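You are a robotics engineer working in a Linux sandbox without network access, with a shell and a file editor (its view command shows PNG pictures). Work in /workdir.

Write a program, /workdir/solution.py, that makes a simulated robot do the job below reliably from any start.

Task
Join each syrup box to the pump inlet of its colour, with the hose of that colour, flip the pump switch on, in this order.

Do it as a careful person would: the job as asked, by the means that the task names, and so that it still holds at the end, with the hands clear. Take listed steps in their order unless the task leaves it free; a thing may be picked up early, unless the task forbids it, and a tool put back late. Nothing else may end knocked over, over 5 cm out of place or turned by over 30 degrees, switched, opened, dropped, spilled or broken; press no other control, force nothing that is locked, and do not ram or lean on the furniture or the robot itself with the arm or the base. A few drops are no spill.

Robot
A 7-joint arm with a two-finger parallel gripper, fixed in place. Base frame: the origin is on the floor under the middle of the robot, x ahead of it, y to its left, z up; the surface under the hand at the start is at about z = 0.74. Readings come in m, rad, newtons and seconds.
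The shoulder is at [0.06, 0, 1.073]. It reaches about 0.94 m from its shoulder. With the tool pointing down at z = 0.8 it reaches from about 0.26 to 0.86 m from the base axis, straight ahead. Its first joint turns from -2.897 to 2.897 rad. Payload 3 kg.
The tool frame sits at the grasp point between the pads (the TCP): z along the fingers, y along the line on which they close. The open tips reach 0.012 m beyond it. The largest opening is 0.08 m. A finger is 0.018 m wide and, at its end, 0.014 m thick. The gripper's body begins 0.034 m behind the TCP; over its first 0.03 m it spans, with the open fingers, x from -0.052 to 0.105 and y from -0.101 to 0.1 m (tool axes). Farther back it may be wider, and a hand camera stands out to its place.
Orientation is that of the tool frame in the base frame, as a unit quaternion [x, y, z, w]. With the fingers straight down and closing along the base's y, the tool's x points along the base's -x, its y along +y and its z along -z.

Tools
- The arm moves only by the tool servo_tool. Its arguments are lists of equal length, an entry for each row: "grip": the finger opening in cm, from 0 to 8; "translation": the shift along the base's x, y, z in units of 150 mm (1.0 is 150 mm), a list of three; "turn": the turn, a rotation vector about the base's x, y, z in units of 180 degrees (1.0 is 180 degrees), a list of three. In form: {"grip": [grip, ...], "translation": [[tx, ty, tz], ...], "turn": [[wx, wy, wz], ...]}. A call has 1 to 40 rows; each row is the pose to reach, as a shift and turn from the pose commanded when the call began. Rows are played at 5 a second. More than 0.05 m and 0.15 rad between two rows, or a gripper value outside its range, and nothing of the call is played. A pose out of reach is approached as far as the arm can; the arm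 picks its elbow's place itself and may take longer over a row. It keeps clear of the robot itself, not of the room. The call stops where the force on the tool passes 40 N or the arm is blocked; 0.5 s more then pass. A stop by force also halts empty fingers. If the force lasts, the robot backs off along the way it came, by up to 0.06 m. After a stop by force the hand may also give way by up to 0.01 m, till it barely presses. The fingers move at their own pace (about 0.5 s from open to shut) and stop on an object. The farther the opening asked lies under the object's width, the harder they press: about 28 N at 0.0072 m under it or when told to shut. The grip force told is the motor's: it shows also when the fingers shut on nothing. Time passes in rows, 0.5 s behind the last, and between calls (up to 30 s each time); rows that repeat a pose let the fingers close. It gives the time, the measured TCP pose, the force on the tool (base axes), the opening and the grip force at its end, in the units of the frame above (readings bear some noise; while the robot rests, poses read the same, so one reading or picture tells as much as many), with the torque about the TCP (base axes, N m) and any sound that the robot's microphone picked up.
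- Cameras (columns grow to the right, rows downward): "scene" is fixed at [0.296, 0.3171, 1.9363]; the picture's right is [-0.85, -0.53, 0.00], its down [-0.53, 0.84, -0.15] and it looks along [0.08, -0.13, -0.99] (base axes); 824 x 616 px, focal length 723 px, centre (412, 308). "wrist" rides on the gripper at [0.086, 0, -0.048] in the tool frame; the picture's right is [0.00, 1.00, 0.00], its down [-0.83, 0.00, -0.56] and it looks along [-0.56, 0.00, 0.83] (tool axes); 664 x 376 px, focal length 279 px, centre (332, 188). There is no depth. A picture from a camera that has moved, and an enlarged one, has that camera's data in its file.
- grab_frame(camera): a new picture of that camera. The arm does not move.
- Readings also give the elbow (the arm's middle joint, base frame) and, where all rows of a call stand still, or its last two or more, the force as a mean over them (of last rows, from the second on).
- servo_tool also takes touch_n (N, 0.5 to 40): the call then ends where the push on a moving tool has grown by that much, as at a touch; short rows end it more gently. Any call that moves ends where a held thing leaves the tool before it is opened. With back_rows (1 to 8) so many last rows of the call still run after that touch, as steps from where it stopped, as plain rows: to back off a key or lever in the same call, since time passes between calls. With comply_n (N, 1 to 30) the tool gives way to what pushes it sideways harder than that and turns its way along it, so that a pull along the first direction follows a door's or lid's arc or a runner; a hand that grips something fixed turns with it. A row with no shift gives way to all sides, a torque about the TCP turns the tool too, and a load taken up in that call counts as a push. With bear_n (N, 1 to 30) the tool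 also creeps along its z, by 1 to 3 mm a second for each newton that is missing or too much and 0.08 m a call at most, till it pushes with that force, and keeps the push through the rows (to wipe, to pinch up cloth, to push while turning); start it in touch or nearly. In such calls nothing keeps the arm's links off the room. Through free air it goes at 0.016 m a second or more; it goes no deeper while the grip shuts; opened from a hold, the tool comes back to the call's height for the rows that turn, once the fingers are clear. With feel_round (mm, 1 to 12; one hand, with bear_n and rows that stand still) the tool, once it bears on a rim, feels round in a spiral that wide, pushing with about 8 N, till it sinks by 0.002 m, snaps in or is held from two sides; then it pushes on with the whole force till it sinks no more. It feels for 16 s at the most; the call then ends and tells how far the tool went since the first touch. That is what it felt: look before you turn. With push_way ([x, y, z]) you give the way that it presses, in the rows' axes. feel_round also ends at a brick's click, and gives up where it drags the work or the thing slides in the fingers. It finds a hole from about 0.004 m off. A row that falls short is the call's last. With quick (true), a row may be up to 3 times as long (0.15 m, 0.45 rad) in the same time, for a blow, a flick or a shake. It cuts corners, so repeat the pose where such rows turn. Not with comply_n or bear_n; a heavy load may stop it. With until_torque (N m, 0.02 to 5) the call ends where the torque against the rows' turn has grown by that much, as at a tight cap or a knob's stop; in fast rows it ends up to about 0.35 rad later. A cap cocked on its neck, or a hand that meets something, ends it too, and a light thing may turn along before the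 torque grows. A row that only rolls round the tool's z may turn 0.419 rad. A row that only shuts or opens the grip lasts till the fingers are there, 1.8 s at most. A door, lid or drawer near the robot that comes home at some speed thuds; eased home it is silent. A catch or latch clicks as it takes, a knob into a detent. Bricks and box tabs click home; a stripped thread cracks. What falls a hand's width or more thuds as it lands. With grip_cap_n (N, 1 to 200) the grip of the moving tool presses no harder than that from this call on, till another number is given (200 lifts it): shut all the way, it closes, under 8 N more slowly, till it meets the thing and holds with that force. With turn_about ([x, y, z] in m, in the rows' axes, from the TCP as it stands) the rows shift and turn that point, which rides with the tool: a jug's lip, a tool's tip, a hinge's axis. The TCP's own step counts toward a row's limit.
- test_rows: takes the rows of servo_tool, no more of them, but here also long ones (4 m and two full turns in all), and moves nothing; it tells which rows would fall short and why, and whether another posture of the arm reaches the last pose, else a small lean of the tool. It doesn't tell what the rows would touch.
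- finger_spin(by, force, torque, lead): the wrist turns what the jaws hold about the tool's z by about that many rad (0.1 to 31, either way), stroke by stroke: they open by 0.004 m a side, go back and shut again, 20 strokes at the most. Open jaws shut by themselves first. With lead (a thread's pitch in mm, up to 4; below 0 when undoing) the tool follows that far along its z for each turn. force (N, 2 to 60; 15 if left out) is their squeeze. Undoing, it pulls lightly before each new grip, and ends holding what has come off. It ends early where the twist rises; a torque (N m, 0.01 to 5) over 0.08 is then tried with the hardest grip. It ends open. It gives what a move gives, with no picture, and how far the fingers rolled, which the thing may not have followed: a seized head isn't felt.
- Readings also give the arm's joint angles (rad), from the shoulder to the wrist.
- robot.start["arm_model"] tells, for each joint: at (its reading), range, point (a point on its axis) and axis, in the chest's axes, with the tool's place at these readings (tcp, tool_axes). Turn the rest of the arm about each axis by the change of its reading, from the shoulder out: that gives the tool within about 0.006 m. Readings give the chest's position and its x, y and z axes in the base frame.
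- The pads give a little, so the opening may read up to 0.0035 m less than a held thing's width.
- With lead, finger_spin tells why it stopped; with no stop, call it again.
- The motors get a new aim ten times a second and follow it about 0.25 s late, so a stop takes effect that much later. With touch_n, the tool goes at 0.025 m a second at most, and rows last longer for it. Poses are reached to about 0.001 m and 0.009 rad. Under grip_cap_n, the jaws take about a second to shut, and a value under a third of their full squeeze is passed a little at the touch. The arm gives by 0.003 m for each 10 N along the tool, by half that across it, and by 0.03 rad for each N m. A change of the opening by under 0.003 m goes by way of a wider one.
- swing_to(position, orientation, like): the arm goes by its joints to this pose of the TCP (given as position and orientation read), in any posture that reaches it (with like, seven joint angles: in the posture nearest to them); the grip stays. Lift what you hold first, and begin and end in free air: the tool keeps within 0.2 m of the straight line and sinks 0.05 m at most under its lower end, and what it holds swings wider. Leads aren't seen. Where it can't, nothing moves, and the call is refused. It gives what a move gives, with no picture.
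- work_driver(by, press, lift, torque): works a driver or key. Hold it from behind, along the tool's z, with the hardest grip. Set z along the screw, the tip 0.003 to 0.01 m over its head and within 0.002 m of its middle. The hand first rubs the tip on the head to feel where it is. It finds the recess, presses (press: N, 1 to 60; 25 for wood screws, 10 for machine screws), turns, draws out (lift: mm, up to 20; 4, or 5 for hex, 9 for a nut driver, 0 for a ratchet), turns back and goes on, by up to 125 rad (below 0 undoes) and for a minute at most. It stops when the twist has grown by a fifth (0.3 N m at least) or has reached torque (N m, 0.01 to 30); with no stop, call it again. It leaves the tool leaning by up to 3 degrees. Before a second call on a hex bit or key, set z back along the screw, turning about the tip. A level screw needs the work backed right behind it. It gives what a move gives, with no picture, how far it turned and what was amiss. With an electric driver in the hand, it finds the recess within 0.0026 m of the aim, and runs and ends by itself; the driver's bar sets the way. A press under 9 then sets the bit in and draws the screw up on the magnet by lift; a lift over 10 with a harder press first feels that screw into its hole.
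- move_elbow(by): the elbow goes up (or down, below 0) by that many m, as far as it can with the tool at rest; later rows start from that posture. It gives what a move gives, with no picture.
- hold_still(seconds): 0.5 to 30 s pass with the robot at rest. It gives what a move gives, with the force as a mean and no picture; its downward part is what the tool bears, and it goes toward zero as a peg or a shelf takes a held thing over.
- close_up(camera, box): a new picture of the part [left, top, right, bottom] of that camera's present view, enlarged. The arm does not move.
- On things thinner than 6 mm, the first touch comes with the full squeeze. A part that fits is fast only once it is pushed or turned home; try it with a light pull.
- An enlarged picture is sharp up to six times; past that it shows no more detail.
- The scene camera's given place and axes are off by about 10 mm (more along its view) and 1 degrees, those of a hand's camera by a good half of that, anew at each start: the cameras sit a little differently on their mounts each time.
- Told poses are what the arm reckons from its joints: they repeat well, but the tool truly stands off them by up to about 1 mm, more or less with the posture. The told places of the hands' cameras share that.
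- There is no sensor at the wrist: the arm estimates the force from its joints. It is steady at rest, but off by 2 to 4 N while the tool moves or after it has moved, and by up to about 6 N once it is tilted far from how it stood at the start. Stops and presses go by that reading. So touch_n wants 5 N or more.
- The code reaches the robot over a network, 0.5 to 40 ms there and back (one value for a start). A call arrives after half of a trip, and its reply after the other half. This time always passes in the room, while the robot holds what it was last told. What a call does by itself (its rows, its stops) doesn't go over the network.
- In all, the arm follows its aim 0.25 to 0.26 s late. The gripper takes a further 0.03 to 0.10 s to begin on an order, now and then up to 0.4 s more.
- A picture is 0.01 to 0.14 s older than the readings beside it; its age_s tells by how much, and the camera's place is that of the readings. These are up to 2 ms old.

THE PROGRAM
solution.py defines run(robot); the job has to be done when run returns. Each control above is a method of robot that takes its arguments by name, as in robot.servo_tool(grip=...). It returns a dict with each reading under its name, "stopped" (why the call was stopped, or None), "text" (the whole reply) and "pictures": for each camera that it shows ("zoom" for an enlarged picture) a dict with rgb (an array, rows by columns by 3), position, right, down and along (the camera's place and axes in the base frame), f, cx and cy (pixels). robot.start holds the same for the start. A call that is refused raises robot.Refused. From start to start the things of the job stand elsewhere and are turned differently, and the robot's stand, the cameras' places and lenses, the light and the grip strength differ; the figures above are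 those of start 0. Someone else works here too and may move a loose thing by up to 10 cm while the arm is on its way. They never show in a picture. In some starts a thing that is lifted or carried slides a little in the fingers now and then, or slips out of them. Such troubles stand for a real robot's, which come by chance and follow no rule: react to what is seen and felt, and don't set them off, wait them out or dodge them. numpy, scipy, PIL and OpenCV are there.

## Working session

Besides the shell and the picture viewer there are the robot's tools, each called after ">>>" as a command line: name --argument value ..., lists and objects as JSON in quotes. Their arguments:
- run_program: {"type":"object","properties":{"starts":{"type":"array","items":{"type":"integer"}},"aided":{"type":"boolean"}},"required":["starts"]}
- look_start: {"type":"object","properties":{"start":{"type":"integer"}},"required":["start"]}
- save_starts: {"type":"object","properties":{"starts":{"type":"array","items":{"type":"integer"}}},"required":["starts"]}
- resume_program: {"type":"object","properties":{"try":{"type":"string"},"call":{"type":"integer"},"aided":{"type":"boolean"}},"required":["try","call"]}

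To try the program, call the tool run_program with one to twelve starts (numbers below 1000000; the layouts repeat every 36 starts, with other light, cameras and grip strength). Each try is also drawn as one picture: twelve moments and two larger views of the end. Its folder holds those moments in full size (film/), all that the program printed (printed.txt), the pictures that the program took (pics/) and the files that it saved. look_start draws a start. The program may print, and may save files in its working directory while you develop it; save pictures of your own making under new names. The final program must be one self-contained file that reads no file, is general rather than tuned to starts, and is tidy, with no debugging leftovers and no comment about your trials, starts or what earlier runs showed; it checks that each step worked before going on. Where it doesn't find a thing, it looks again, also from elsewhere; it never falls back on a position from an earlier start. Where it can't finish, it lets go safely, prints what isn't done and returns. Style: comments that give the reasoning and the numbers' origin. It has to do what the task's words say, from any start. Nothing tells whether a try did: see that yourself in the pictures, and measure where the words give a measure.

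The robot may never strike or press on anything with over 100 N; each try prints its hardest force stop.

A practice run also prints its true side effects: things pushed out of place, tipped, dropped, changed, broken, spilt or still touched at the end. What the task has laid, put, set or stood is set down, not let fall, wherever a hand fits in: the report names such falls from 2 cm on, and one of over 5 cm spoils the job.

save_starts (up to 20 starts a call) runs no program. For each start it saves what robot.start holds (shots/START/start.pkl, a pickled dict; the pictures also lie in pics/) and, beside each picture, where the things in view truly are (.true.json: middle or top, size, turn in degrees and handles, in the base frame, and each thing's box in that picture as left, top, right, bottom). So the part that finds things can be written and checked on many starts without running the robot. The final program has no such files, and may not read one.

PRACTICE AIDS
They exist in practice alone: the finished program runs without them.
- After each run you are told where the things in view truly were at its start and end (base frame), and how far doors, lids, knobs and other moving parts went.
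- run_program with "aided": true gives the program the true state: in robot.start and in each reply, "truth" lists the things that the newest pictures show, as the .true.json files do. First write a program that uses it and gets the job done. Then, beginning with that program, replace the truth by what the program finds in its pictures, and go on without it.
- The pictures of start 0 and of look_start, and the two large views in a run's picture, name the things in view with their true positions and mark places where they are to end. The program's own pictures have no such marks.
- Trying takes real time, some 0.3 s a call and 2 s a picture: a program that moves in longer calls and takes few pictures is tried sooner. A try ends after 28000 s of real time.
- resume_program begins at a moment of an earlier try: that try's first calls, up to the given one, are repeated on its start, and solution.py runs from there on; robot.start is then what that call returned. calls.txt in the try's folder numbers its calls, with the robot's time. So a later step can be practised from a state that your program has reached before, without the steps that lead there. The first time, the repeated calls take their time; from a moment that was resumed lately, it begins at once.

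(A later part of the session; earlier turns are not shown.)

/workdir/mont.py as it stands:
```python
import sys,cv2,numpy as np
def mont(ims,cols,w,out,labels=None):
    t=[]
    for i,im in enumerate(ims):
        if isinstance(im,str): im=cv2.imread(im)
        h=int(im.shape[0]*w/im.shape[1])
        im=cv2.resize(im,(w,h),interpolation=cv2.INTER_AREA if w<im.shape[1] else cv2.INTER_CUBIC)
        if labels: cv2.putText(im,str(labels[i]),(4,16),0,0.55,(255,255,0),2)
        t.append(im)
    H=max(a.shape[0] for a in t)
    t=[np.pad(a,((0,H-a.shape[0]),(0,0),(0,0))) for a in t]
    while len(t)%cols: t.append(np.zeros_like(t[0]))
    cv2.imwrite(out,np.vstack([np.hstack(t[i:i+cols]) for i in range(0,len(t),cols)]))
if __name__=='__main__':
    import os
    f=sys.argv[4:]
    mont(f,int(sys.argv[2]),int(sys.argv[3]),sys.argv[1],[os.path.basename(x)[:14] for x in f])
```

View /workdir/tmp/a.png

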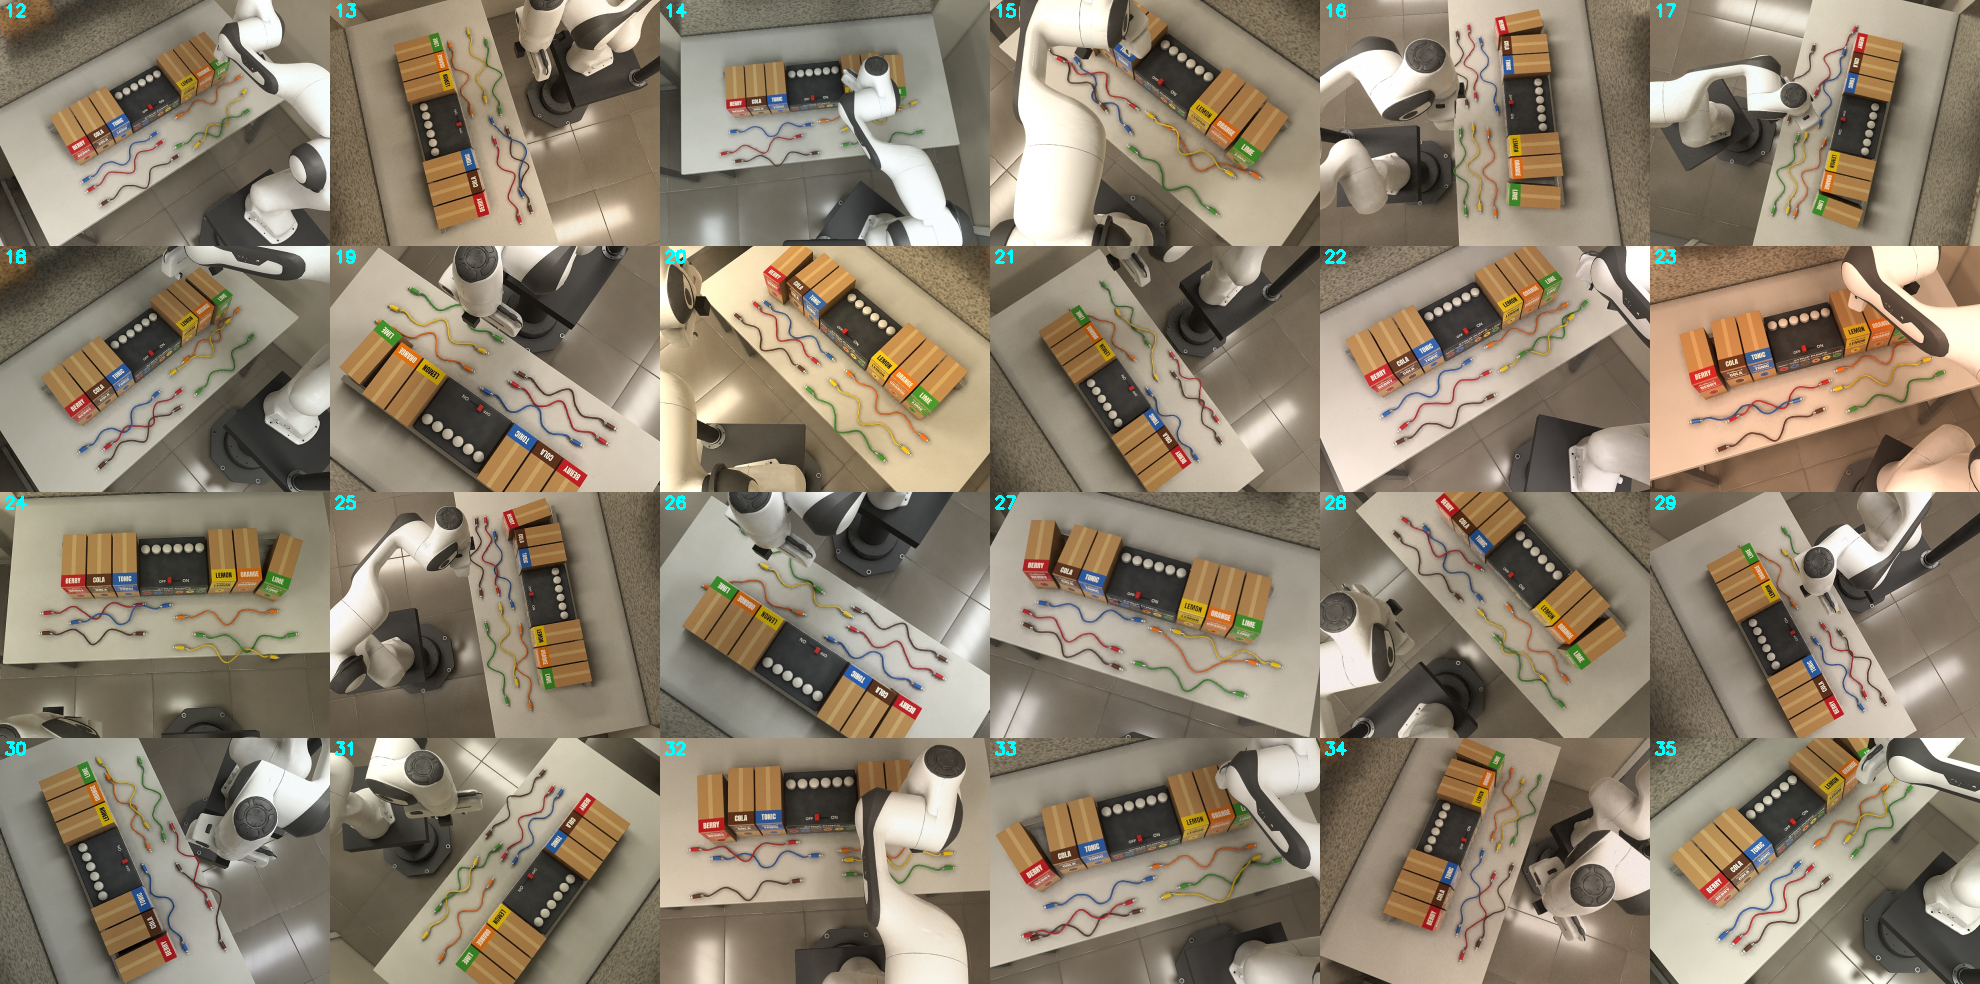

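```bash
cd /workdir; cat > xlib.py <<'E'
import numpy as np, cv2, pickle, time
from scipy.spatial.transform import Rotation as Rot
def Rz(a): return Rot.from_rotvec([0,0,a]).as_matrix()
def Ry(a): return Rot.from_rotvec([0,a,0]).as_matrix()
def Rx(a): return Rot.from_rotvec([a,0,0]).as_matrix()
DOWN=np.diag([-1.,1,-1])
def toolR(yaw,tilt,roll=0):
    return Rz(np.radians(yaw))@Rx(np.radians(roll))@Ry(-np.radians(tilt))@DOWN
class X:
    def __init__(s,robot):
        s.r=robot; s.last=robot.start; s.g=robot.start['gripper_width']*100; s.n=0
        s.g=min(8,s.g)
    @property
    def p(s): return np.array(s.last['position'])
    @property
    def R(s): return Rot.from_quat(s.last['orientation']).as_matrix()
    def go(s,p=None,R=None,g=None,step=0.04,astep=0.12,hold=0,show=False,**kw):
        p=s.p if p is None else np.array(p,float); R=s.R if R is None else R
        if g is not None: s.g=g
        d=p-s.p; w=Rot.from_matrix(R@s.R.T).as_rotvec()
        n=int(max(1,np.ceil(np.linalg.norm(d)/step),np.ceil(np.linalg.norm(w)/astep)))
        fr=[(i+1)/n for i in range(n)]+[1]*hold
        t0=time.time()
        s.last=s.r.servo_tool(grip=[s.g]*len(fr),translation=[list(d*f/0.15) for f in fr],turn=[list(w*f/np.pi) for f in fr],**kw)
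        l=s.last
        print('go',np.round(p,4),'->',l['position'],'F',l['wrist_force'],'T',l['ft_torque'],'w',l['gripper_width'],l['gripper_force'],'t',l['t'],'stop',l['stopped'],'pics',list(l.get('pictures',{})),'real %.1f'%(time.time()-t0))
        if show: print(l['text'], [k for k in l])
        return l
    def pic(s,cam='wrist',box=None,name=None):
        t0=time.time()
        r=s.r.grab_frame(camera=cam) if box is None else s.r.close_up(camera=cam,box=[int(b) for b in box])
        k=list(r['pictures'])[0]; P=r['pictures'][k]
        print('pic',cam,box,k,P['rgb'].shape,P['f'],P['cx'],P['cy'],'real %.1f'%(time.time()-t0),list(r))
        P=dict(P); P['tcp']=s.p; P['R']=s.R
        pickle.dump(P,open('p_%s.pkl'%(name or s.n),'wb')); s.n+=1
        return P
def proj(P,X):
    d=np.asarray(X)-P['position']
    return np.stack([P['cx']+P['f']*(d@P['right'])/(d@P['along']),P['cy']+P['f']*(d@P['down'])/(d@P['along'])],-1)
def ray(P,uv):
    uv=np.asarray(uv,float)
    return P['along']+((uv[...,0:1]-P['cx'])*P['right']+(uv[...,1:2]-P['cy'])*P['down'])/P['f']
def onz(P,uv,z):
    d=ray(P,uv); return P['position']+d*((z-P['position'][2])/d[...,2:3])
def zbox(P,X,w):
    u,v=proj(P,X); H,W=P['rgb'].shape[:2]; h=w*H/W
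    u=np.clip(u,w/2,W-w/2); v=np.clip(v,h/2,H-h/2)
    return [u-w/2,v-h/2,u+w/2,v+h/2]
E
cat > e1.py <<'E'
def run(robot):
    x=X(robot)
    x.go([0.40,0.18,0.87],toolR(0,0),show=True)
    P=x.pic()
    x.pic(box=zbox(P,[0.53,0.18,0.78],332))
    x.pic(box=zbox(P,[0.53,0.16,0.77],110))
    x.pic(box=zbox(P,[0.53,0.0,0.78],110))
    x.pic(box=zbox(P,[0.49,0.123,0.748],110))
    x.go([0.40,0.18,0.87],toolR(0,25))
    P=x.pic()
    x.pic(box=zbox(P,[0.53,0.16,0.77],110))
    S=x.pic('scene')
    x.pic('scene',box=zbox(S,x.p+[0,0,0.05],250))
    x.go([0.36,0.0,0.84],toolR(0,10))
    P=x.pic()
    x.pic(box=zbox(P,[0.53,0.0,0.78],110))
    x.pic(box=zbox(P,[0.45,0.062,0.748],140))
    x.go([0.50,0.18,1.0],toolR(0,-10))
    P=x.pic()
    x.pic(box=zbox(P,[0.57,0.2,0.84],160))
    print(robot.test_rows(grip=[8,8],translation=[[1,0,0],[4,0,0]],turn=[[0,0,0],[0,0,0]]))
E
cat xlib.py e1.py > solution.py
```

```text
(no output)
```

>>> run_program --starts '[0]'

```text
start 0: the program ran to its end; ended at 10 s after 19 calls; force stops 0; side effects: none; picture: runs/004_start0/film.png
truly, at the start (base frame, m): brown hose middle [0.321, 0.387, 0.744]; brown hose plug middle [0.315, 0.565, 0.748], turned 3.0 degrees; brown hose plug middle [0.335, 0.21, 0.748], turned -177.0 degrees; orange hose middle [0.447, -0.117, 0.744]; orange hose plug middle [0.45, 0.062, 0.748], turned 0.0 degrees; orange hose plug middle [0.452, -0.294, 0.748], turned -180.0 degrees; red hose middle [0.448, 0.296, 0.751]; red hose plug middle [0.413, 0.471, 0.749], turned 15.0 degrees; red hose plug middle [0.49, 0.123, 0.748], turned -170.0 degrees; green hose middle [0.331, -0.053, 0.744]; green hose plug middle [0.342, 0.125, 0.748], turned -2.0 degrees; green hose plug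 middle [0.328, -0.231, 0.748], turned 178.0 degrees; blue hose middle [0.444, 0.422, 0.744]; blue hose plug middle [0.436, 0.6, 0.748], turned 4.0 degrees; blue hose plug middle [0.459, 0.245, 0.748], turned -176.0 degrees; yellow hose middle [0.41, -0.13, 0.744]
truly, at the end (base frame, m): brown hose middle [0.321, 0.387, 0.744]; brown hose plug middle [0.315, 0.565, 0.748], turned 3.0 degrees; brown hose plug middle [0.335, 0.21, 0.748], turned -177.0 degrees; orange hose middle [0.447, -0.117, 0.744]; orange hose plug middle [0.45, 0.062, 0.748], turned 0.0 degrees; orange hose plug middle [0.452, -0.294, 0.748], turned -180.0 degrees; red hose middle [0.448, 0.296, 0.751]; red hose plug middle [0.413, 0.471, 0.749], turned 15.0 degrees; red hose plug middle [0.49, 0.123, 0.748], turned -170.0 degrees; green hose middle [0.331, -0.053, 0.744]; green hose plug middle [0.342, 0.125, 0.748], turned -2.0 degrees; green hose plug middle [0.328, -0.231, 0.748], turned 178.0 degrees; blue hose middle [0.444, 0.422, 0.744]; blue hose plug middle [0.436, 0.6, 0.748], turned 4.0 degrees; blue hose plug middle [0.459, 0.245, 0.748], turned -176.0 degrees; yellow hose middle [0.41, -0.13, 0.744]
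s; it has an f, cx and cy of its own', 'pictures']
go [0.4  0.18 0.87] -> [0.4008, 0.1789, 0.8702] F [0.7, -1.5, 0.0] T [0.17, 0.23, 0.13] w 0.08 0.0 t 6.5 stop None pics [] real 2.7
pic wrist None wrist (376, 664, 3) 278.7 332.0 188.0 real 1.6 ['stopped', 'text', 'taken', 'pictures']
pic wrist [np.float64(255.70098244231815), np.float64(183.11005797289016), np.float64(365.70098244231815), np.float64(245.3992145993962)] zoom (376, 664, 3) 1682.6 464.8 31.1 real 0.5 ['stopped', 'text', '6.04 times; it has an f, cx and cy of its own', 'pictures']
pic scene None scene (616, 824, 3) 722.9 412.0 308.0 real 1.0 ['stopped', 'text', 'taken', 'pictures']
pic scene [np.float64(276.3022315154578), np.float64(201.5006709305374), np.float64(526.3022315154578), np.float64(388.3938748140326)] zoom (616, 824, 3) 2381.3 448.2 352.5 real 1.1 ['stopped', 'text', '3.29 times; it has an f, cx and cy of its own', 'pictures']
go [0.36 0.   0.84] -> [0.3596, 0.0001, 0.8399] F [0.5, -0.9, 0.7] T [0.19, 0.22, 0.11] w 0.08 0.1 t 8.4 stop None pics [] real 1.7
pic wrist None wrist (376, 664, 3) 278.7 332.0 188.0 real 0.9 ['stopped', 'text', 'taken', 'pictures']
pic wrist [np.float64(277.15172214164215), np.float64(296.71113045219016), np.float64(387.15172214164215), np.float64(359.0002870786962)] zoom (376, 664, 3) 1663.6 332.0 -644.6 real 0.5 ['stopped', 'text', '5.97 times; it has an f, cx and cy of its own', 'pictures']
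pic wrist [np.float64(341.7286775815144), np.float64(206.34351983358704), np.float64(481.7286775815144), np.float64(285.620628267322)] zoom (376, 664, 3) 1322.0 -42.7 -84.7 real 0.5 ['stopped', 'text', '4.74 times; it has an f, cx and cy of its own', 'pictures']
go [0.5  0.18 1.  ] -> [0.5004, 0.1798, 1.0003] F [0.6, -1.4, -0.7] T [0.05, 0.12, 0.04] w 0.08 0.1 t 10.4 stop None pics [] real 1.9
pic wrist None wrist (376, 664, 3) 278.7 332.0 188.0 real 1.0 ['stopped', 'text', 'taken', 'pictures']
pic wrist [np.float64(274.99422457995905), np.float64(188.4814783476579), np.float64(434.99422457995905), np.float64(279.0838879862121)] zoom (376, 664, 3) 1151.7 241.1 0.0 real 0.6 ['stopped', 'text', '4.13 times; it has an f, cx and cy of its own', 'pictures']
{'stopped': None, 'text': 'would fall short: row 2 (row 2: the arm is stretched; short by 0.307 m and 0.0 rad; no clear posture reaches the last pose from here)', 'would fall short': 'row 2 (row 2: the arm is stretched; short by 0.307 m and 0.0 rad; no clear posture reaches the last pose from here)', 'pictures': {}}
```

```bash
cd /workdir; ls runs/004_start0 runs/004_start0/*/; head -40 runs/004_start0/printed.txt; cat runs/004_start0/calls.txt
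```

```text
runs/004_start0:
calls.txt
film
film.png
p_0.pkl
p_1.pkl
p_10.pkl
p_11.pkl
p_12.pkl
p_13.pkl
p_2.pkl
p_3.pkl
p_4.pkl
p_5.pkl
p_6.pkl
p_7.pkl
p_8.pkl
p_9.pkl
pics
printed.txt
solution.py

runs/004_start0/film/:
00_0s.png
01_0s.png
02_6s.png
03_6s.png
04_6s.png
05_6s.png
06_7s.png
07_7s.png
08_7s.png
09_7s.png
10_10s.png
11_10s.png

runs/004_start0/pics/:
000_scene.json
000_scene.png
000_wrist.json
000_wrist.png
002_wrist.json
002_wrist.png
003_zoom.json
003_zoom.png
004_zoom.json
004_zoom.png
005_zoom.json
005_zoom.png
006_zoom.json
006_zoom.png
009_wrist.json
009_wrist.png
010_zoom.json
010_zoom.png
011_scene.json
011_scene.png
012_zoom.json
012_zoom.png
014_wrist.json
014_wrist.png
015_zoom.json
015_zoom.png
016_zoom.json
016_zoom.png
018_wrist.json
018_wrist.png
019_zoom.json
019_zoom.png
go [0.4  0.18 0.87] -> [0.3997, 0.1808, 0.8703] F [2.4, -1.2, 0.2] T [0.04, 0.27, 0.27] w 0.08 0.1 t 3.0 stop None pics [] real 1.5
t: 3.0
position: [0.3997, 0.1808, 0.8703]
orientation: [0.0, 1.0, -0.002, -0.001]
wrist_force: [2.4, -1.2, 0.2]
ft_torque: [0.04, 0.27, 0.27]
gripper_width: 0.08
gripper_force: 0.1
joint angles: [-0.093, -0.072, 0.602, 2.775, 0.089, 0.429, 0.428]
elbow: [0.1091, 0.0421, 1.3931]
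joints allow a turn about the tool's z of: [2.269, -4.014]
chest position: [0.0002, 0.0, 1.0731]
chest axes: [[1.0, 0.0, -0.0001], [0.0, 1.0, 0.0], [0.0001, 0.0, 1.0]] ['stopped', 'text', 't', 'position', 'orientation', 'wrist_force', 'ft_torque', 'gripper_width', 'gripper_force', 'joint angles', 'elbow', "joints allow a turn about the tool's z of", 'chest position', 'chest axes', 'pictures']
pic wrist None wrist (376, 664, 3) 278.7 332.0 188.0 real 1.2 ['stopped', 'text', 'taken', 'pictures']
pic wrist [np.float64(166.21041888292444), np.float64(188.0), np.float64(498.21041888292444), np.float64(376.0)] zoom (376, 664, 3) 557.5 332.0 0.0 real 0.6 ['stopped', 'text', '2.00 times; it has an f, cx and cy of its own', 'pictures']
pic wrist [np.float64(254.33958783550077), np.float64(266.29716553694647), np.float64(364.33958783550077), np.float64(328.5863221634525)] zoom (376, 664, 3) 1682.6 470.8 -470.0 real 0.5 ['stopped', 'text', '6.04 times; it has an f, cx and cy of its own', 'pictures']
pic wrist [np.float64(64.33858806052834), np.float64(276.62820253821246), np.float64(174.33858806052834), np.float64(338.9173591647185)] zoom (376, 664, 3) 1682.6 1617.7 -530.3 real 0.6 ['stopped', 'text', '6.04 times; it has an f, cx and cy of its own', 'pictures']
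pic wrist [np.float64(210.843494322151), np.float64(215.3001969509523), np.float64(320.843494322151), np.float64(277.5893535774583)] zoom (376, 664, 3) 1682.6 736.4 -162.1 real 0.6 ['stopped', 'text', '6.04 times; it has an f, cx and cy of its own', 'pictures']
go [0.4  0.18 0.87] -> [0.4008, 0.1789, 0.8702] F [0.7, -1.5, 0.0] T [0.17, 0.23, 0.13] w 0.08 0.0 t 6.5 stop None pics [] real 2.7
pic wrist None wrist (376, 664, 3) 278.7 332.0 188.0 real 1.6 ['stopped', 'text', 'taken', 'pictures']
pic wrist [np.float64(255.70098244231815), np.float64(183.11005797289016), np.float64(365.70098244231815), np.float64(245.3992145993962)] zoom (376, 664, 3) 1682.6 464.8 31.1 real 0.5 ['stopped', 'text', '6.04 times; it has an f, cx and cy of its own', 'pictures']
pic scene None scene (616, 824, 3) 722.9 412.0 308.0 real 1.0 ['stopped', 'text', 'taken', 'pictures']
pic scene [np.float64(276.3022315154578), np.float64(201.5006709305374), np.float64(526.3022315154578), np.float64(388.3938748140326)] zoom (616, 824, 3) 2381.3 448.2 352.5 real 1.1 ['stopped', 'text', '3.29 times; it has an f, cx and cy of its own', 'pictures']
go [0.36 0.   0.84] -> [0.3596, 0.0001, 0.8399] F [0.5, -0.9, 0.7] T [0.19, 0.22, 0.11] w 0.08 0.1 t 8.4 stop None pics [] real 1.7
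pic wrist None wrist (376, 664, 3) 278.7 332.0 188.0 real 0.9 ['stopped', 'text', 'taken', 'pictures']
pic wrist [np.float64(277.15172214164215), np.float64(296.71113045219016), np.float64(387.15172214164215), np.float64(359.0002870786962)] zoom (376, 664, 3) 1663.6 332.0 -644.6 real 0.5 ['stopped', 'text', '5.97 times; it has an f, cx and cy of its own', 'pictures']
pic wrist [np.float64(341.7286775815144), np.float64(206.34351983358704), np.float64(481.7286775815144), np.float64(285.620628267322)] zoom (376, 664, 3) 1322.0 -42.7 -84.7 real 0.5 ['stopped', 'text', '4.74 times; it has an f, cx and cy of its own', 'pictures']
go [0.5  0.18 1.  ] -> [0.5004, 0.1798, 1.0003] F [0.6, -1.4, -0.7] T [0.05, 0.12, 0.04] w 0.08 0.1 t 10.4 stop None pics [] real 1.9
pic wrist None wrist (376, 664, 3) 278.7 332.0 188.0 real 1.0 ['stopped', 'text', 'taken', 'pictures']
pic wrist [np.float64(274.99422457995905), np.float64(188.4814783476579), np.float64(434.99422457995905), np.float64(279.0838879862121)] zoom (376, 664, 3) 1151.7 241.1 0.0 real 0.6 ['stopped', 'text', '4.13 times; it has an f, cx and cy of its own', 'pictures']
{'stopped': None, 'text': 'would fall short: row 2 (row 2: the arm is stretched; short by 0.307 m and 0.0 rad; no clear posture reaches the last pose from here)', 'would fall short': 'row 2 (row 2: the arm is stretched; short by 0.307 m and 0.0 rad; no clear posture reaches the last pose from here)', 'pictures': {}}
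1 3.0 s servo_tool
2 3.0 s grab_frame
3 3.0 s close_up
4 3.1 s close_up
5 3.1 s close_up
6 3.1 s close_up
7 6.5 s servo_tool
8 6.5 s grab_frame
9 6.5 s close_up
10 6.6 s grab_frame
11 6.6 s close_up
12 8.4 s servo_tool
13 8.4 s grab_frame
14 8.4 s close_up
15 8.5 s close_up
16 10.4 s servo_tool
17 10.4 s grab_frame
18 10.5 s close_up
19 10.5 s test_rows
```

```bash
cd /workdir; python3 mont.py tmp/a.png 3 664 runs/004_start0/pics/0{02,03,04,05,06,09,10,14,15,16,18,19}_*.png
```

```text
(no output)
```

View /workdir/tmp/a.png

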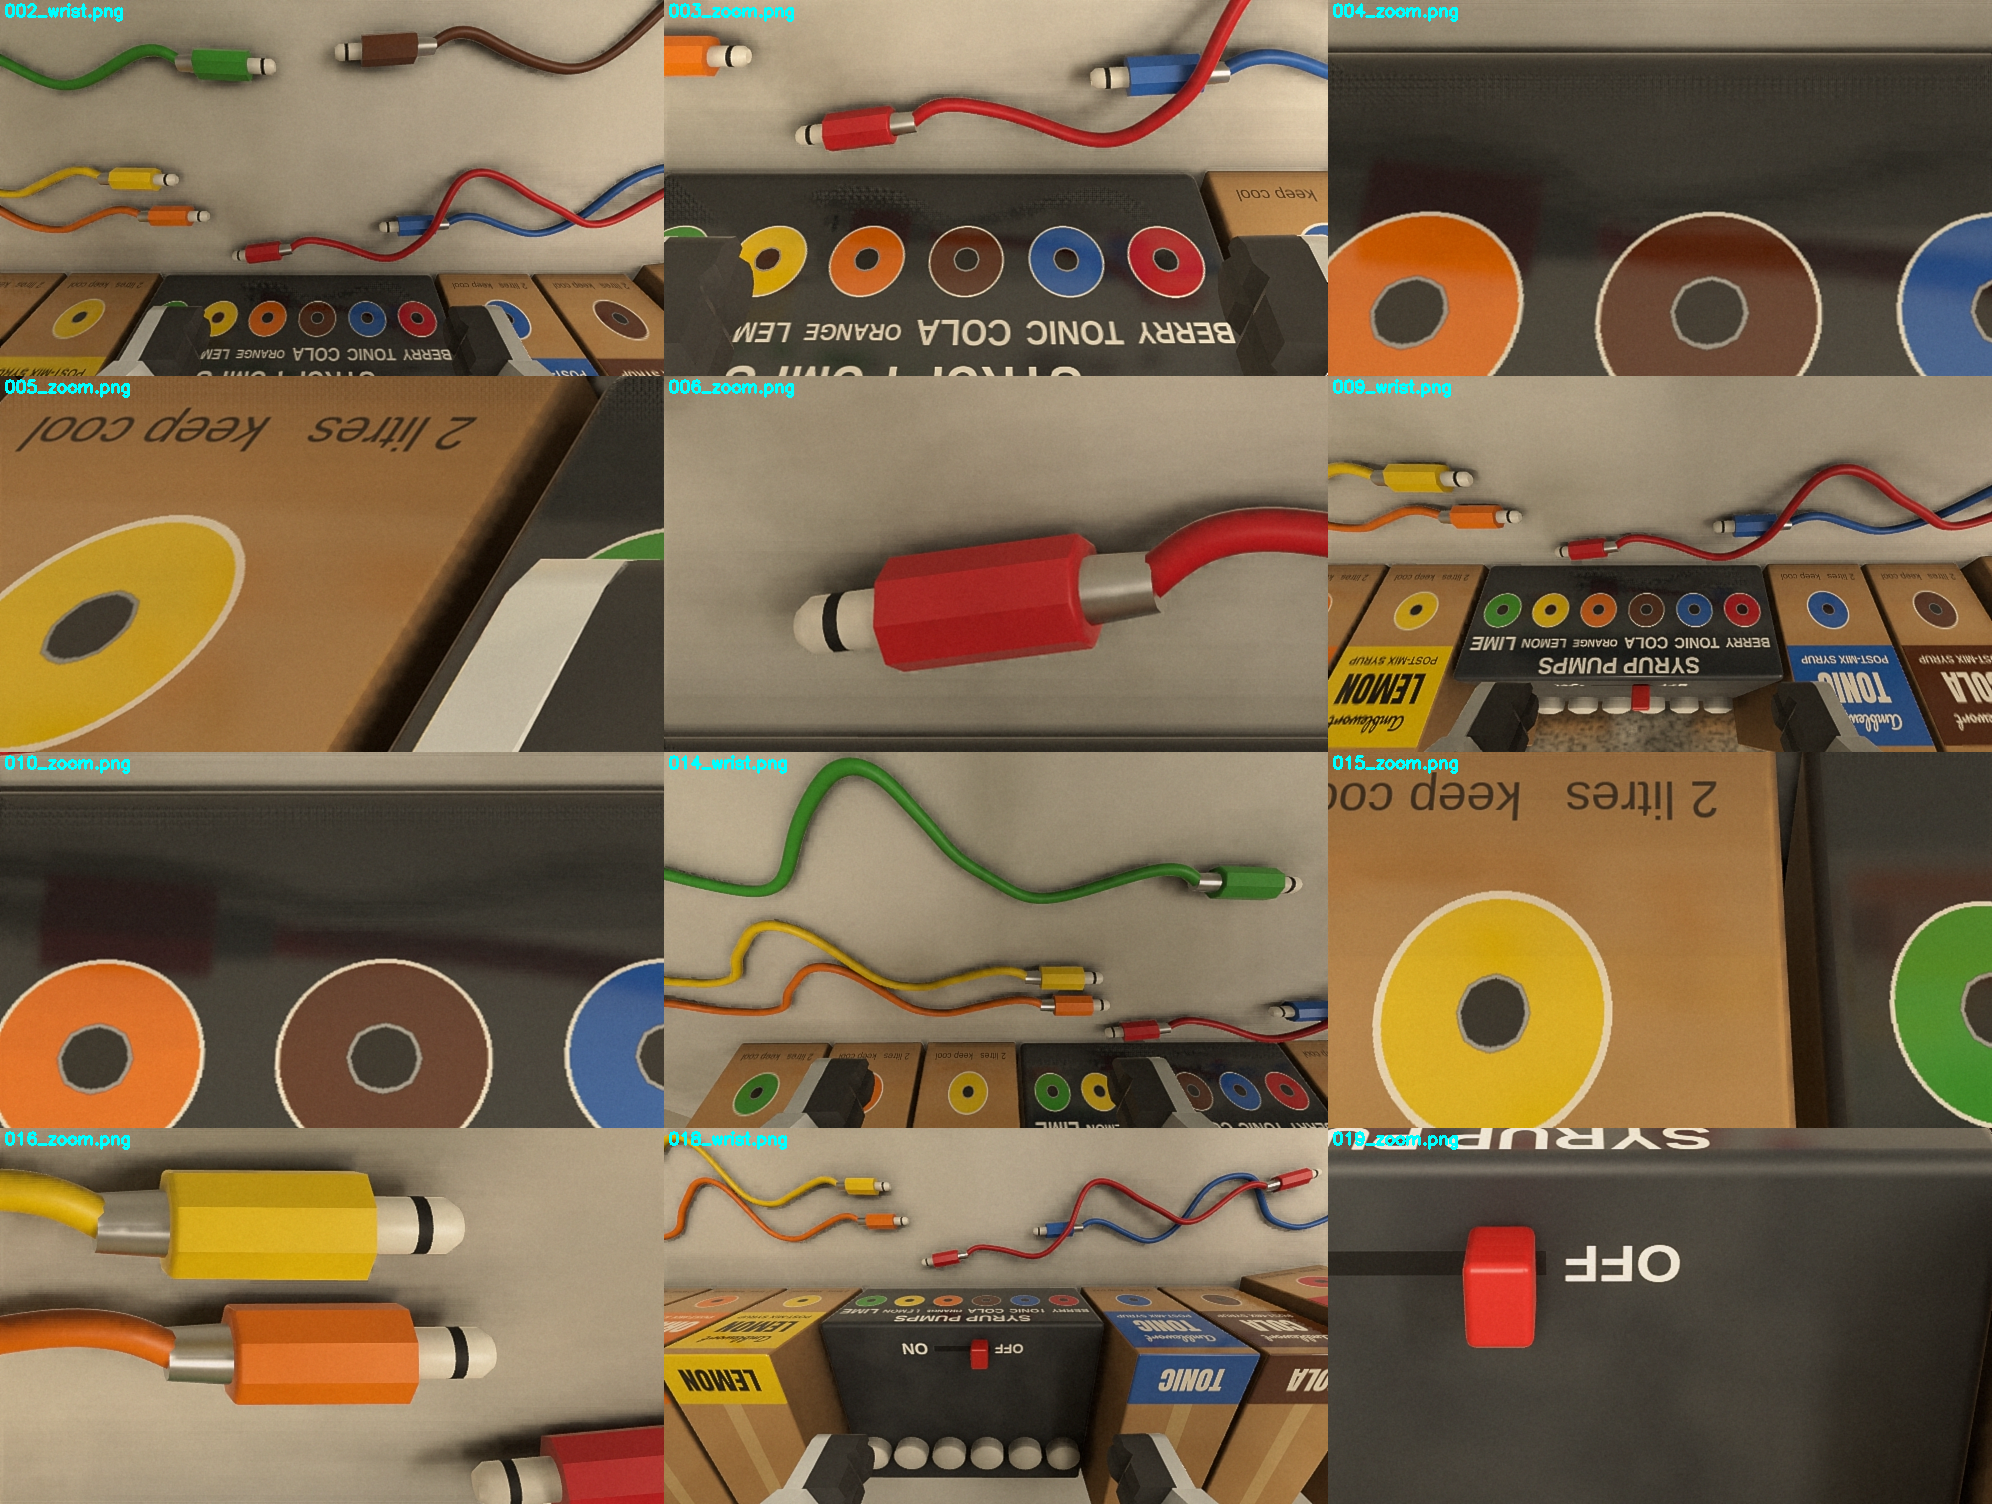

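```bash
cd /workdir; cat > m1.py <<'E'
from xlib import *
L=lambda i: pickle.load(open(f'runs/004_start0/p_{i}.pkl','rb'))
def tri(obs):
    A=np.zeros((3,3));b=np.zeros(3)
    for P,uv in obs:
        d=ray(P,uv); d/=np.linalg.norm(d); M=np.eye(3)-np.outer(d,d); A+=M; b+=M@P['position']
    X=np.linalg.solve(A,b); return np.round(X,4),[np.round(proj(P,X)-uv,1).tolist() for P,uv in obs]
P0,P1,P2,P3,P4,P5,P6,P9,P10,P11,P12,P13=[L(i) for i in (0,1,2,3,4,5,6,9,10,11,12,13)]
print('brown inlet',tri([(P2,(382,313)),(P6,(384,306)),(P12,(324,172))]))
print('orange inlet',tri([(P2,(82,313)),(P6,(96,307))]))
print('lemon',tri([(P3,(91,250)),(P10,(166,261)),(P5,(88,234))]))
print('green inlet',tri([(P5,(175,234)),(P9,(388,340))]))
print('red inlet',tri([(P5,(414,234)),(P9,(616,338)),(P0,(417,318))]))
print('tonic',tri([(P5,(500,234)),(P12,(470,172))]))
print('switch top',tri([(P5,(312,333)),(P12,(315,229))]))
print('pump top corner',tri([(P5,(126,302)),(P12,(160,194))]))
print('pump top corner',tri([(P5,(453,302)),(P12,(439,194))]))
print('pump bot corner',onz(P5,(163,189),0.74),onz(P5,(432,189),0.74))
for uv in [(795,625),(875,620),(1085,590),(1155,585)]: print(onz(P4,(uv[0]-664,uv[1]-376),0.748))
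for uv in [(465,98),(376,98),(165,96),(98,94),(420,69),(420,126)]: print(onz(P11,uv,0.748))
E
python3 m1.py
cat > e2.py <<'E'
def run(robot):
    x=X(robot)
    S=x.pic('scene')
    c=S['position']
    p=np.array([0.05,0.52,1.0])
    x.go(p,toolR(85,0),g=1.6)
    print(c, x.last['text'])
    for i,(yaw,tilt,g) in enumerate([(95,0,1.6),(95,0,8),(5,0,1.6),(95,25,1.6)]):
        x.go(p,toolR(yaw,tilt),g=g,hold=2)
        x.pic('scene',box=zbox(S,x.p+[0,0,0.08],360),name='h%d'%i)
        x.pic('wrist',name='w%d'%i)
E
cat xlib.py e2.py > solution.py
```

```text
brown inlet (array([0.527 , 0.1686, 0.7899]), [[4.0, -4.0], [6.5, 2.9], [-1.4, 0.1]])
orange inlet (array([0.5314, 0.1265, 0.7878]), [[-2.7, -0.1], [2.6, -0.0]])
lemon (array([ 0.5243, -0.0239,  0.7911]), [[-7.9, -5.1], [-0.3, -1.5], [1.6, 0.8]])
green inlet (array([0.5242, 0.0475, 0.7913]), [[-0.2, 0.8], [0.0, -0.9]])
red inlet (array([0.5321, 0.25  , 0.7882]), [[-0.4, 0.1], [0.1, -0.9], [0.2, 0.7]])
tonic (array([0.5272, 0.3218, 0.7901]), [[-0.2, -0.0], [0.2, -0.0]])
switch top (array([0.5499, 0.1637, 0.8633]), [[0.8, -0.0], [-0.8, -0.0]])
pump top corner (array([0.5261, 0.0271, 0.8431]), [[3.3, -0.7], [-2.5, -0.7]])
pump top corner (array([0.527 , 0.2703, 0.8442]), [[0.6, 0.1], [-0.5, 0.1]])
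pump bot corner [0.53609226 0.01579162 0.74      ] [0.53704467 0.27637786 0.74      ]
[0.50204016 0.09129499 0.748     ]
[0.50098964 0.10318319 0.748     ]
[0.49476521 0.13448777 0.748     ]
[0.49374859 0.14463973 0.748     ]
[0.42541681 0.07682182 0.748     ]
[0.42533413 0.0633355  0.748     ]
[0.42465329 0.03136094 0.748     ]
[0.42410829 0.02122135 0.748     ]
[0.41848266 0.06832391 0.748     ]
[0.43235968 0.07170113 0.748     ]
```

>>> run_program --starts '[2]'

```text
start 2: the program ran to its end; ended at 14 s after 14 calls; force stops 0; side effects: none; picture: runs/005_start2/film.png
truly, at the start (base frame, m): brown hose middle [0.076, 0.498, 0.744]; brown hose plug middle [-0.05, 0.624, 0.748], turned 46.0 degrees; brown hose plug middle [0.207, 0.377, 0.748], turned -134.0 degrees; orange hose middle [0.449, 0.244, 0.748]; orange hose plug middle [0.325, 0.372, 0.749], turned 41.0 degrees; orange hose plug middle [0.588, 0.135, 0.748], turned -127.0 degrees; red hose middle [0.069, 0.591, 0.744]; red hose plug middle [-0.056, 0.719, 0.748], turned 45.0 degrees; red hose plug middle [0.198, 0.469, 0.748], turned -135.0 degrees; green hose middle [0.375, 0.165, 0.744]; green hose plug middle [0.239, 0.281, 0.748], turned 51.0 degrees; green hose plug middle [0.515, 0.055, 0.748], turned -129.0 degrees; blue hose middle [0.098, 0.638, 0.744]; blue hose plug middle [-0.032, 0.76, 0.748], turned 48.0 degrees; blue hose plug middle [0.233, 0.522, 0.748], turned -132.0 degrees; yellow hose middle [0.366, 0.273, 0.745]
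truly, at the end (base frame, m): brown hose middle [0.076, 0.498, 0.744]; brown hose plug middle [-0.05, 0.624, 0.748], turned 46.0 degrees; brown hose plug middle [0.207, 0.377, 0.748], turned -134.0 degrees; orange hose middle [0.449, 0.244, 0.748]; orange hose plug middle [0.325, 0.372, 0.749], turned 41.0 degrees; orange hose plug middle [0.588, 0.135, 0.748], turned -127.0 degrees; red hose middle [0.069, 0.591, 0.744]; red hose plug middle [-0.056, 0.719, 0.748], turned 45.0 degrees; red hose plug middle [0.198, 0.469, 0.748], turned -135.0 degrees; green hose middle [0.375, 0.165, 0.744]; green hose plug middle [0.239, 0.281, 0.748], turned 51.0 degrees; green hose plug middle [0.515, 0.055, 0.748], turned -129.0 degrees; blue hose middle [0.098, 0.638, 0.744]; blue hose plug middle [-0.032, 0.76, 0.748], turned 48.0 degrees; blue hose plug middle [0.233, 0.522, 0.748], turned -132.0 degrees; yellow hose middle [0.366, 0.273, 0.745]
 stop None pics [] real 1.5
[-0.687   0.4465  1.3297] t: 3.2
position: [0.0503, 0.5204, 1.0003]
orientation: [-0.676, 0.737, 0.002, 0.0]
wrist_force: [-1.4, -1.2, 0.2]
ft_torque: [0.18, -0.02, 0.07]
gripper_width: 0.0164
gripper_force: 0.1
joint angles: [1.22, 0.003, 0.368, 2.258, 0.002, 0.876, 0.103]
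elbow: [0.059, 0.0839, 1.389]
joints allow a turn about the tool's z of: [1.92, -3.665]
chest position: [-0.0001, -0.0002, 1.0731]
chest axes: [[1.0, 0.0, 0.0], [0.0, 1.0, 0.0], [0.0, 0.0, 1.0]]
go [0.05 0.52 1.  ] -> [0.0497, 0.5198, 0.9997] F [-1.3, -2.6, -0.2] T [0.27, 0.07, 0.17] w 0.0164 0.0 t 4.6 stop None pics [] real 0.7
pic scene [np.float64(191.25463884824944), np.float64(62.2080151391319), np.float64(551.2546388482494), np.float64(331.3342287313649)] zoom (616, 824, 3) 1936.9 505.8 563.2 real 1.5 ['stopped', 'text', '2.29 times; it has an f, cx and cy of its own', 'pictures']
pic wrist None wrist (376, 664, 3) 278.7 332.0 188.0 real 1.4 ['stopped', 'text', 'taken', 'pictures']
go [0.05 0.52 1.  ] -> [0.0497, 0.52, 0.9996] F [-0.3, -2.1, 0.0] T [0.21, 0.12, 0.14] w 0.08 0.1 t 5.8 stop None pics [] real 0.6
pic scene [np.float64(191.03899730204995), np.float64(62.309046576641435), np.float64(551.0389973020499), np.float64(331.43526016887444)] zoom (616, 824, 3) 1936.9 505.8 563.2 real 1.1 ['stopped', 'text', '2.29 times; it has an f, cx and cy of its own', 'pictures']
pic wrist None wrist (376, 664, 3) 278.7 332.0 188.0 real 0.5 ['stopped', 'text', 'taken', 'pictures']
go [0.05 0.52 1.  ] -> [0.0508, 0.5201, 1.0] F [-1.3, 0.4, -1.1] T [0.0, -0.07, 0.16] w 0.016 0.0 t 9.6 stop None pics [] real 1.7
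pic scene [np.float64(191.03157336344543), np.float64(61.50206739334632), np.float64(551.0315733634454), np.float64(330.6282809855793)] zoom (616, 824, 3) 1936.9 505.8 565.5 real 1.1 ['stopped', 'text', '2.29 times; it has an f, cx and cy of its own', 'pictures']
pic wrist None wrist (376, 664, 3) 278.7 332.0 188.0 real 0.6 ['stopped', 'text', 'taken', 'pictures']
go [0.05 0.52 1.  ] -> [0.0498, 0.5193, 1.0002] F [-0.3, -1.5, -0.1] T [0.22, 0.12, 0.07] w 0.016 0.1 t 13.4 stop None pics [] real 1.7
pic scene [np.float64(191.79813796729803), np.float64(61.6588230636149), np.float64(551.7981379672981), np.float64(330.7850366558479)] zoom (616, 824, 3) 1936.9 505.8 565.5 real 1.3 ['stopped', 'text', '2.29 times; it has an f, cx and cy of its own', 'pictures']
pic wrist None wrist (376, 664, 3) 278.7 332.0 188.0 real 1.3 ['stopped', 'text', 'taken', 'pictures']
```

```bash
cd /workdir; cat > m2.py <<'E'
from xlib import *
from mont import mont
ims=[]
for i in range(4):
    P=pickle.load(open(f'runs/005_start2/p_h{i}.pkl','rb'))
    im=np.ascontiguousarray(P['rgb'][:,:,::-1])
    def ln(a,b,c):
        a=proj(P,P['tcp']+P['R']@np.array(a));b=proj(P,P['tcp']+P['R']@np.array(b)); cv2.line(im,tuple(a.astype(int)),tuple(b.astype(int)),c,1)
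    if i!=2:
        for x in np.arange(-0.06,0.121,0.02): ln([x,0,0.02],[x,0,-0.2],(0,255,0) if abs(x)>1e-6 else (0,0,255))
        for z in np.arange(-0.2,0.021,0.02): ln([-.06,0,z],[.12,0,z],(0,255,0) if abs(z)>1e-6 else (0,0,255))
    else:
        for x in np.arange(-0.1,0.101,0.02): ln([0,x,0.02],[0,x,-0.2],(0,255,0) if abs(x)>1e-6 else (0,0,255))
        for z in np.arange(-0.2,0.021,0.02): ln([0,-.1,z],[0,.1,z],(0,255,0) if abs(z)>1e-6 else (0,0,255))
    ims.append(im)
mont(ims,2,1000,'tmp/a.png')
E
python3 m2.py
```

```text
(no output)
```

View /workdir/tmp/a.png

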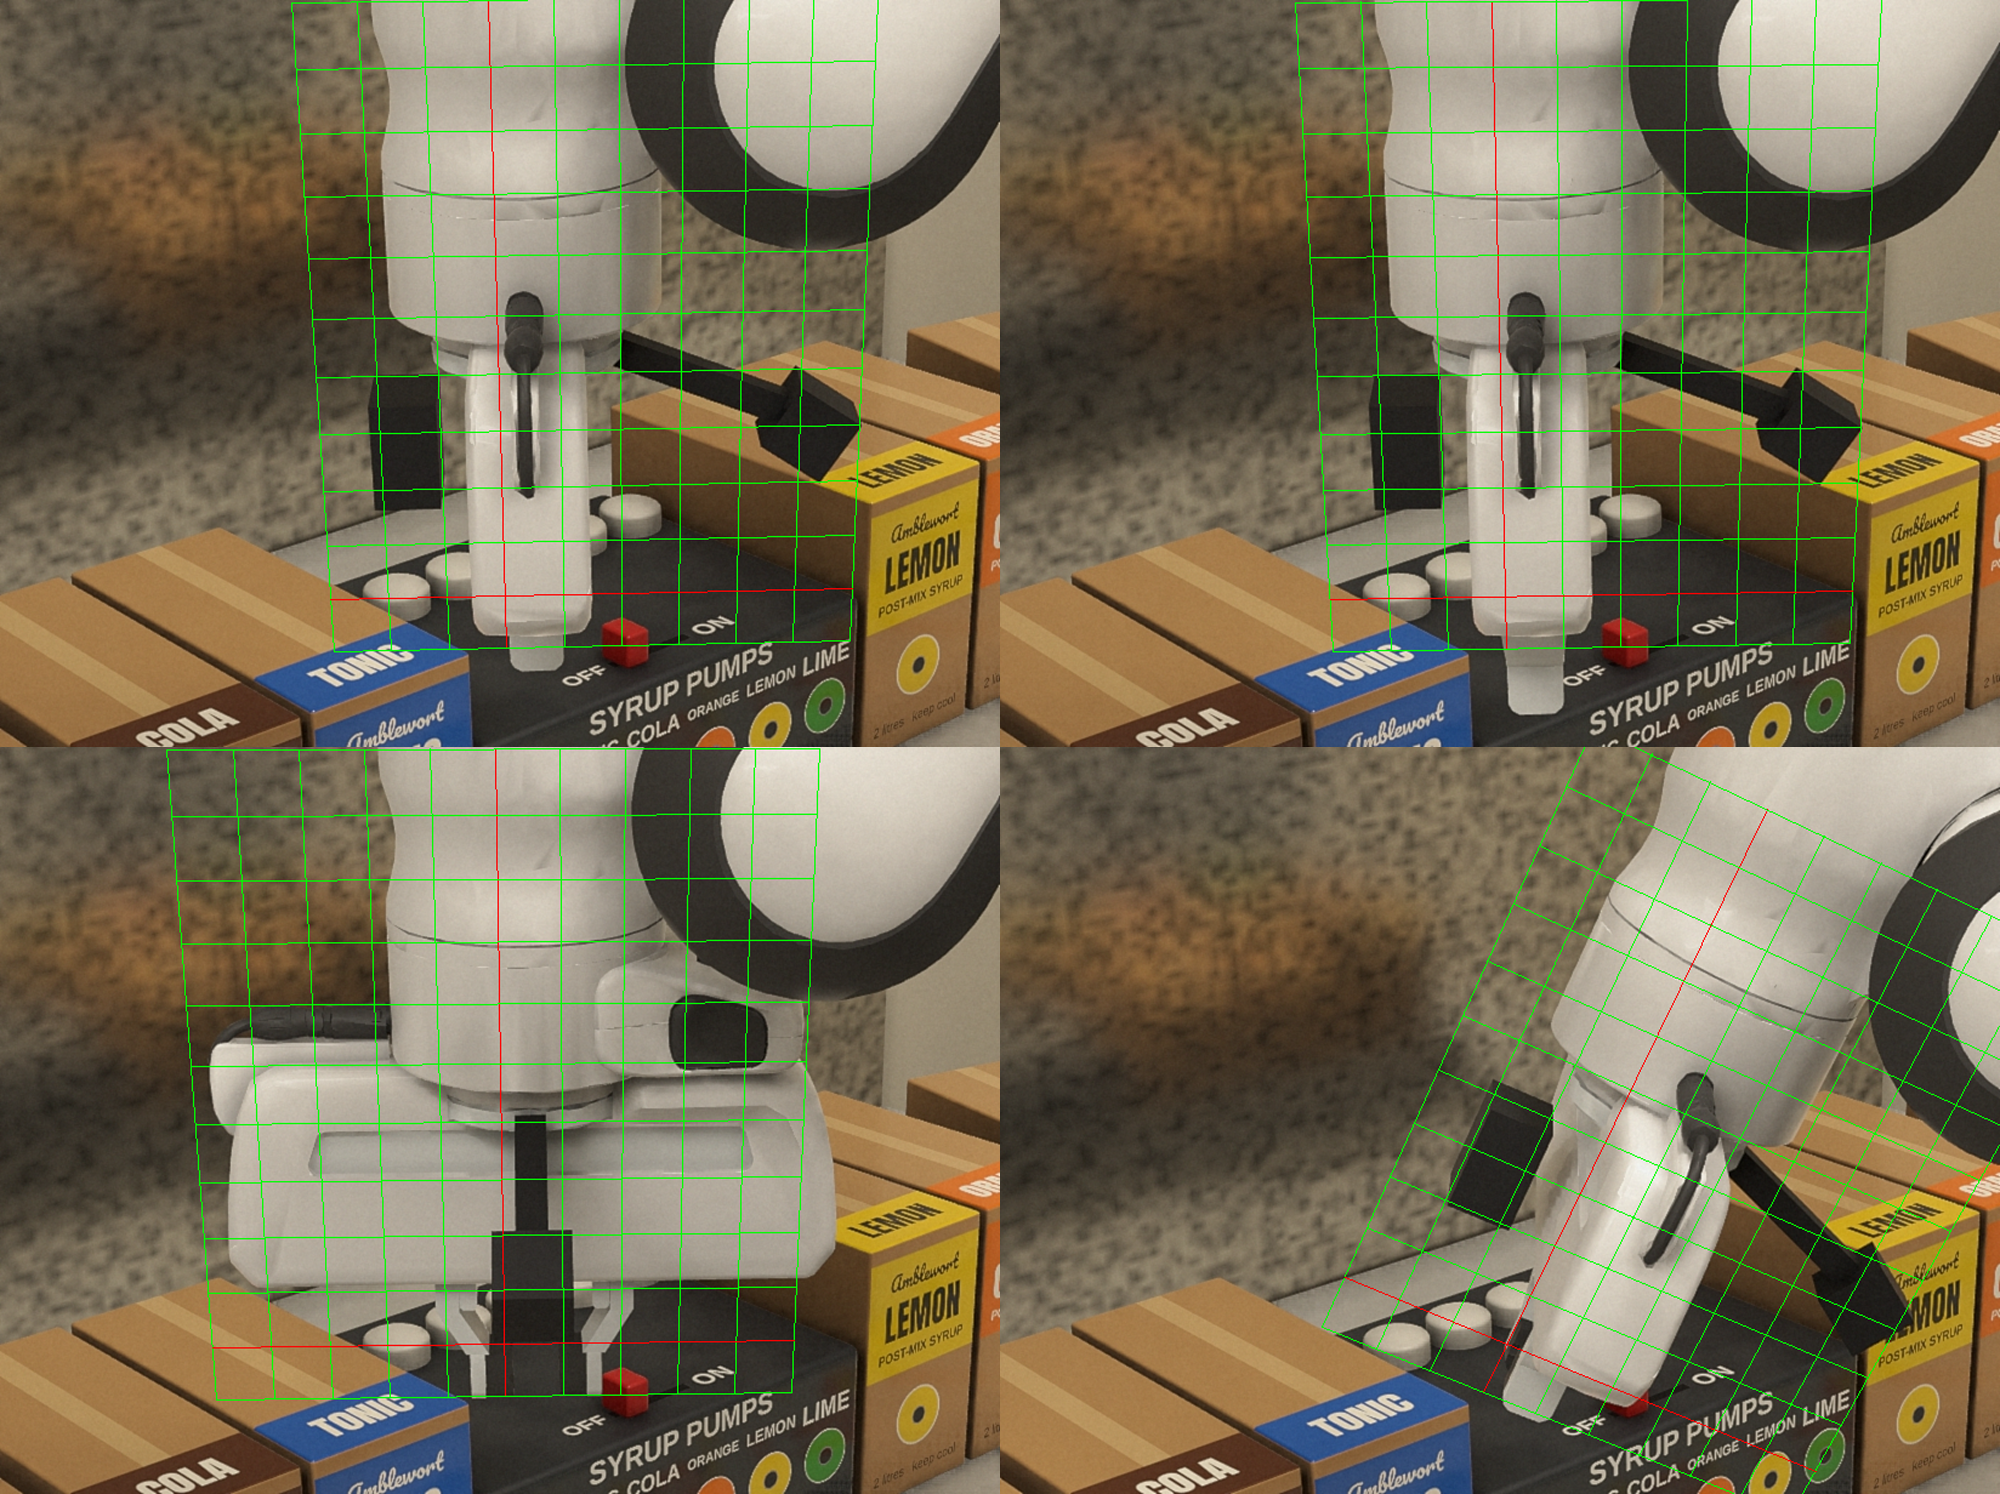

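```bash
cd /workdir; sed -i "s/^        print('pic',cam.*$//" xlib.py; cat > e3.py <<'E'
def run(robot):
    x=X(robot)
    S=robot.start['pictures']['scene']
    c=np.array([0.342,0.125,0.748]); yaw=88; a=25
    t=np.array([np.cos(np.radians(yaw)),np.sin(np.radians(yaw)),0])
    g=c-0.014*t; g[2]=0.7555
    x.go(g+[0,0,0.08],toolR(yaw,a),g=3.0)
    x.pic()
    x.go(g+[0,0,0.02],toolR(yaw,a),step=0.02,hold=2)
    x.pic()
    x.go(g-[0,0,0.01],toolR(yaw,a),step=0.002,touch_n=6,show=True)
    x.go(x.p+[0,0,0.001],toolR(yaw,a),hold=2)
    g=x.p
    x.pic(box=[249,282,415,376])
    x.go(g=0,show=True)
    x.pic(box=[249,282,415,376])
    x.go(g+[0,0,0.06],toolR(yaw,a),step=0.02)
    x.pic(); x.pic(box=[249,282,415,376])
    dz=g[2]-0.748
    port=np.array([0.529,0.052,0.79])
    x.go(port+[-0.08,0,0.03],toolR(0,a),step=0.02)
    x.go(port+[-0.055,0,dz],toolR(0,a),step=0.02,hold=2)
    x.pic(); x.pic(box=[249,282,415,376])
    x.pic('scene',box=zbox(S,[0.42,0.05,0.78],330))
    x.go(port+[-0.02,0,dz],toolR(0,a),step=0.002,touch_n=6,show=True)
    x.pic(box=[249,282,415,376])
    x.go(hold=4,bear_n=20,feel_round=6,push_way=[1,0,0],show=True)
    x.pic(box=[249,282,415,376])
    x.go(hold=3)
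    x.go(x.p+[-0.004,0,0],step=0.001,hold=3,touch_n=8,show=True)
    x.go(g=2.4)
    x.go(x.p+[-0.02,0,0.04],step=0.01)
    x.pic()
    x.go([0.42,0.0,1.0],toolR(0,-10))
    x.pic()
    x.pic('scene',box=zbox(S,[0.42,0.05,0.78],330))
E
cat xlib.py e3.py > solution.py
```

```text
(no output)
```

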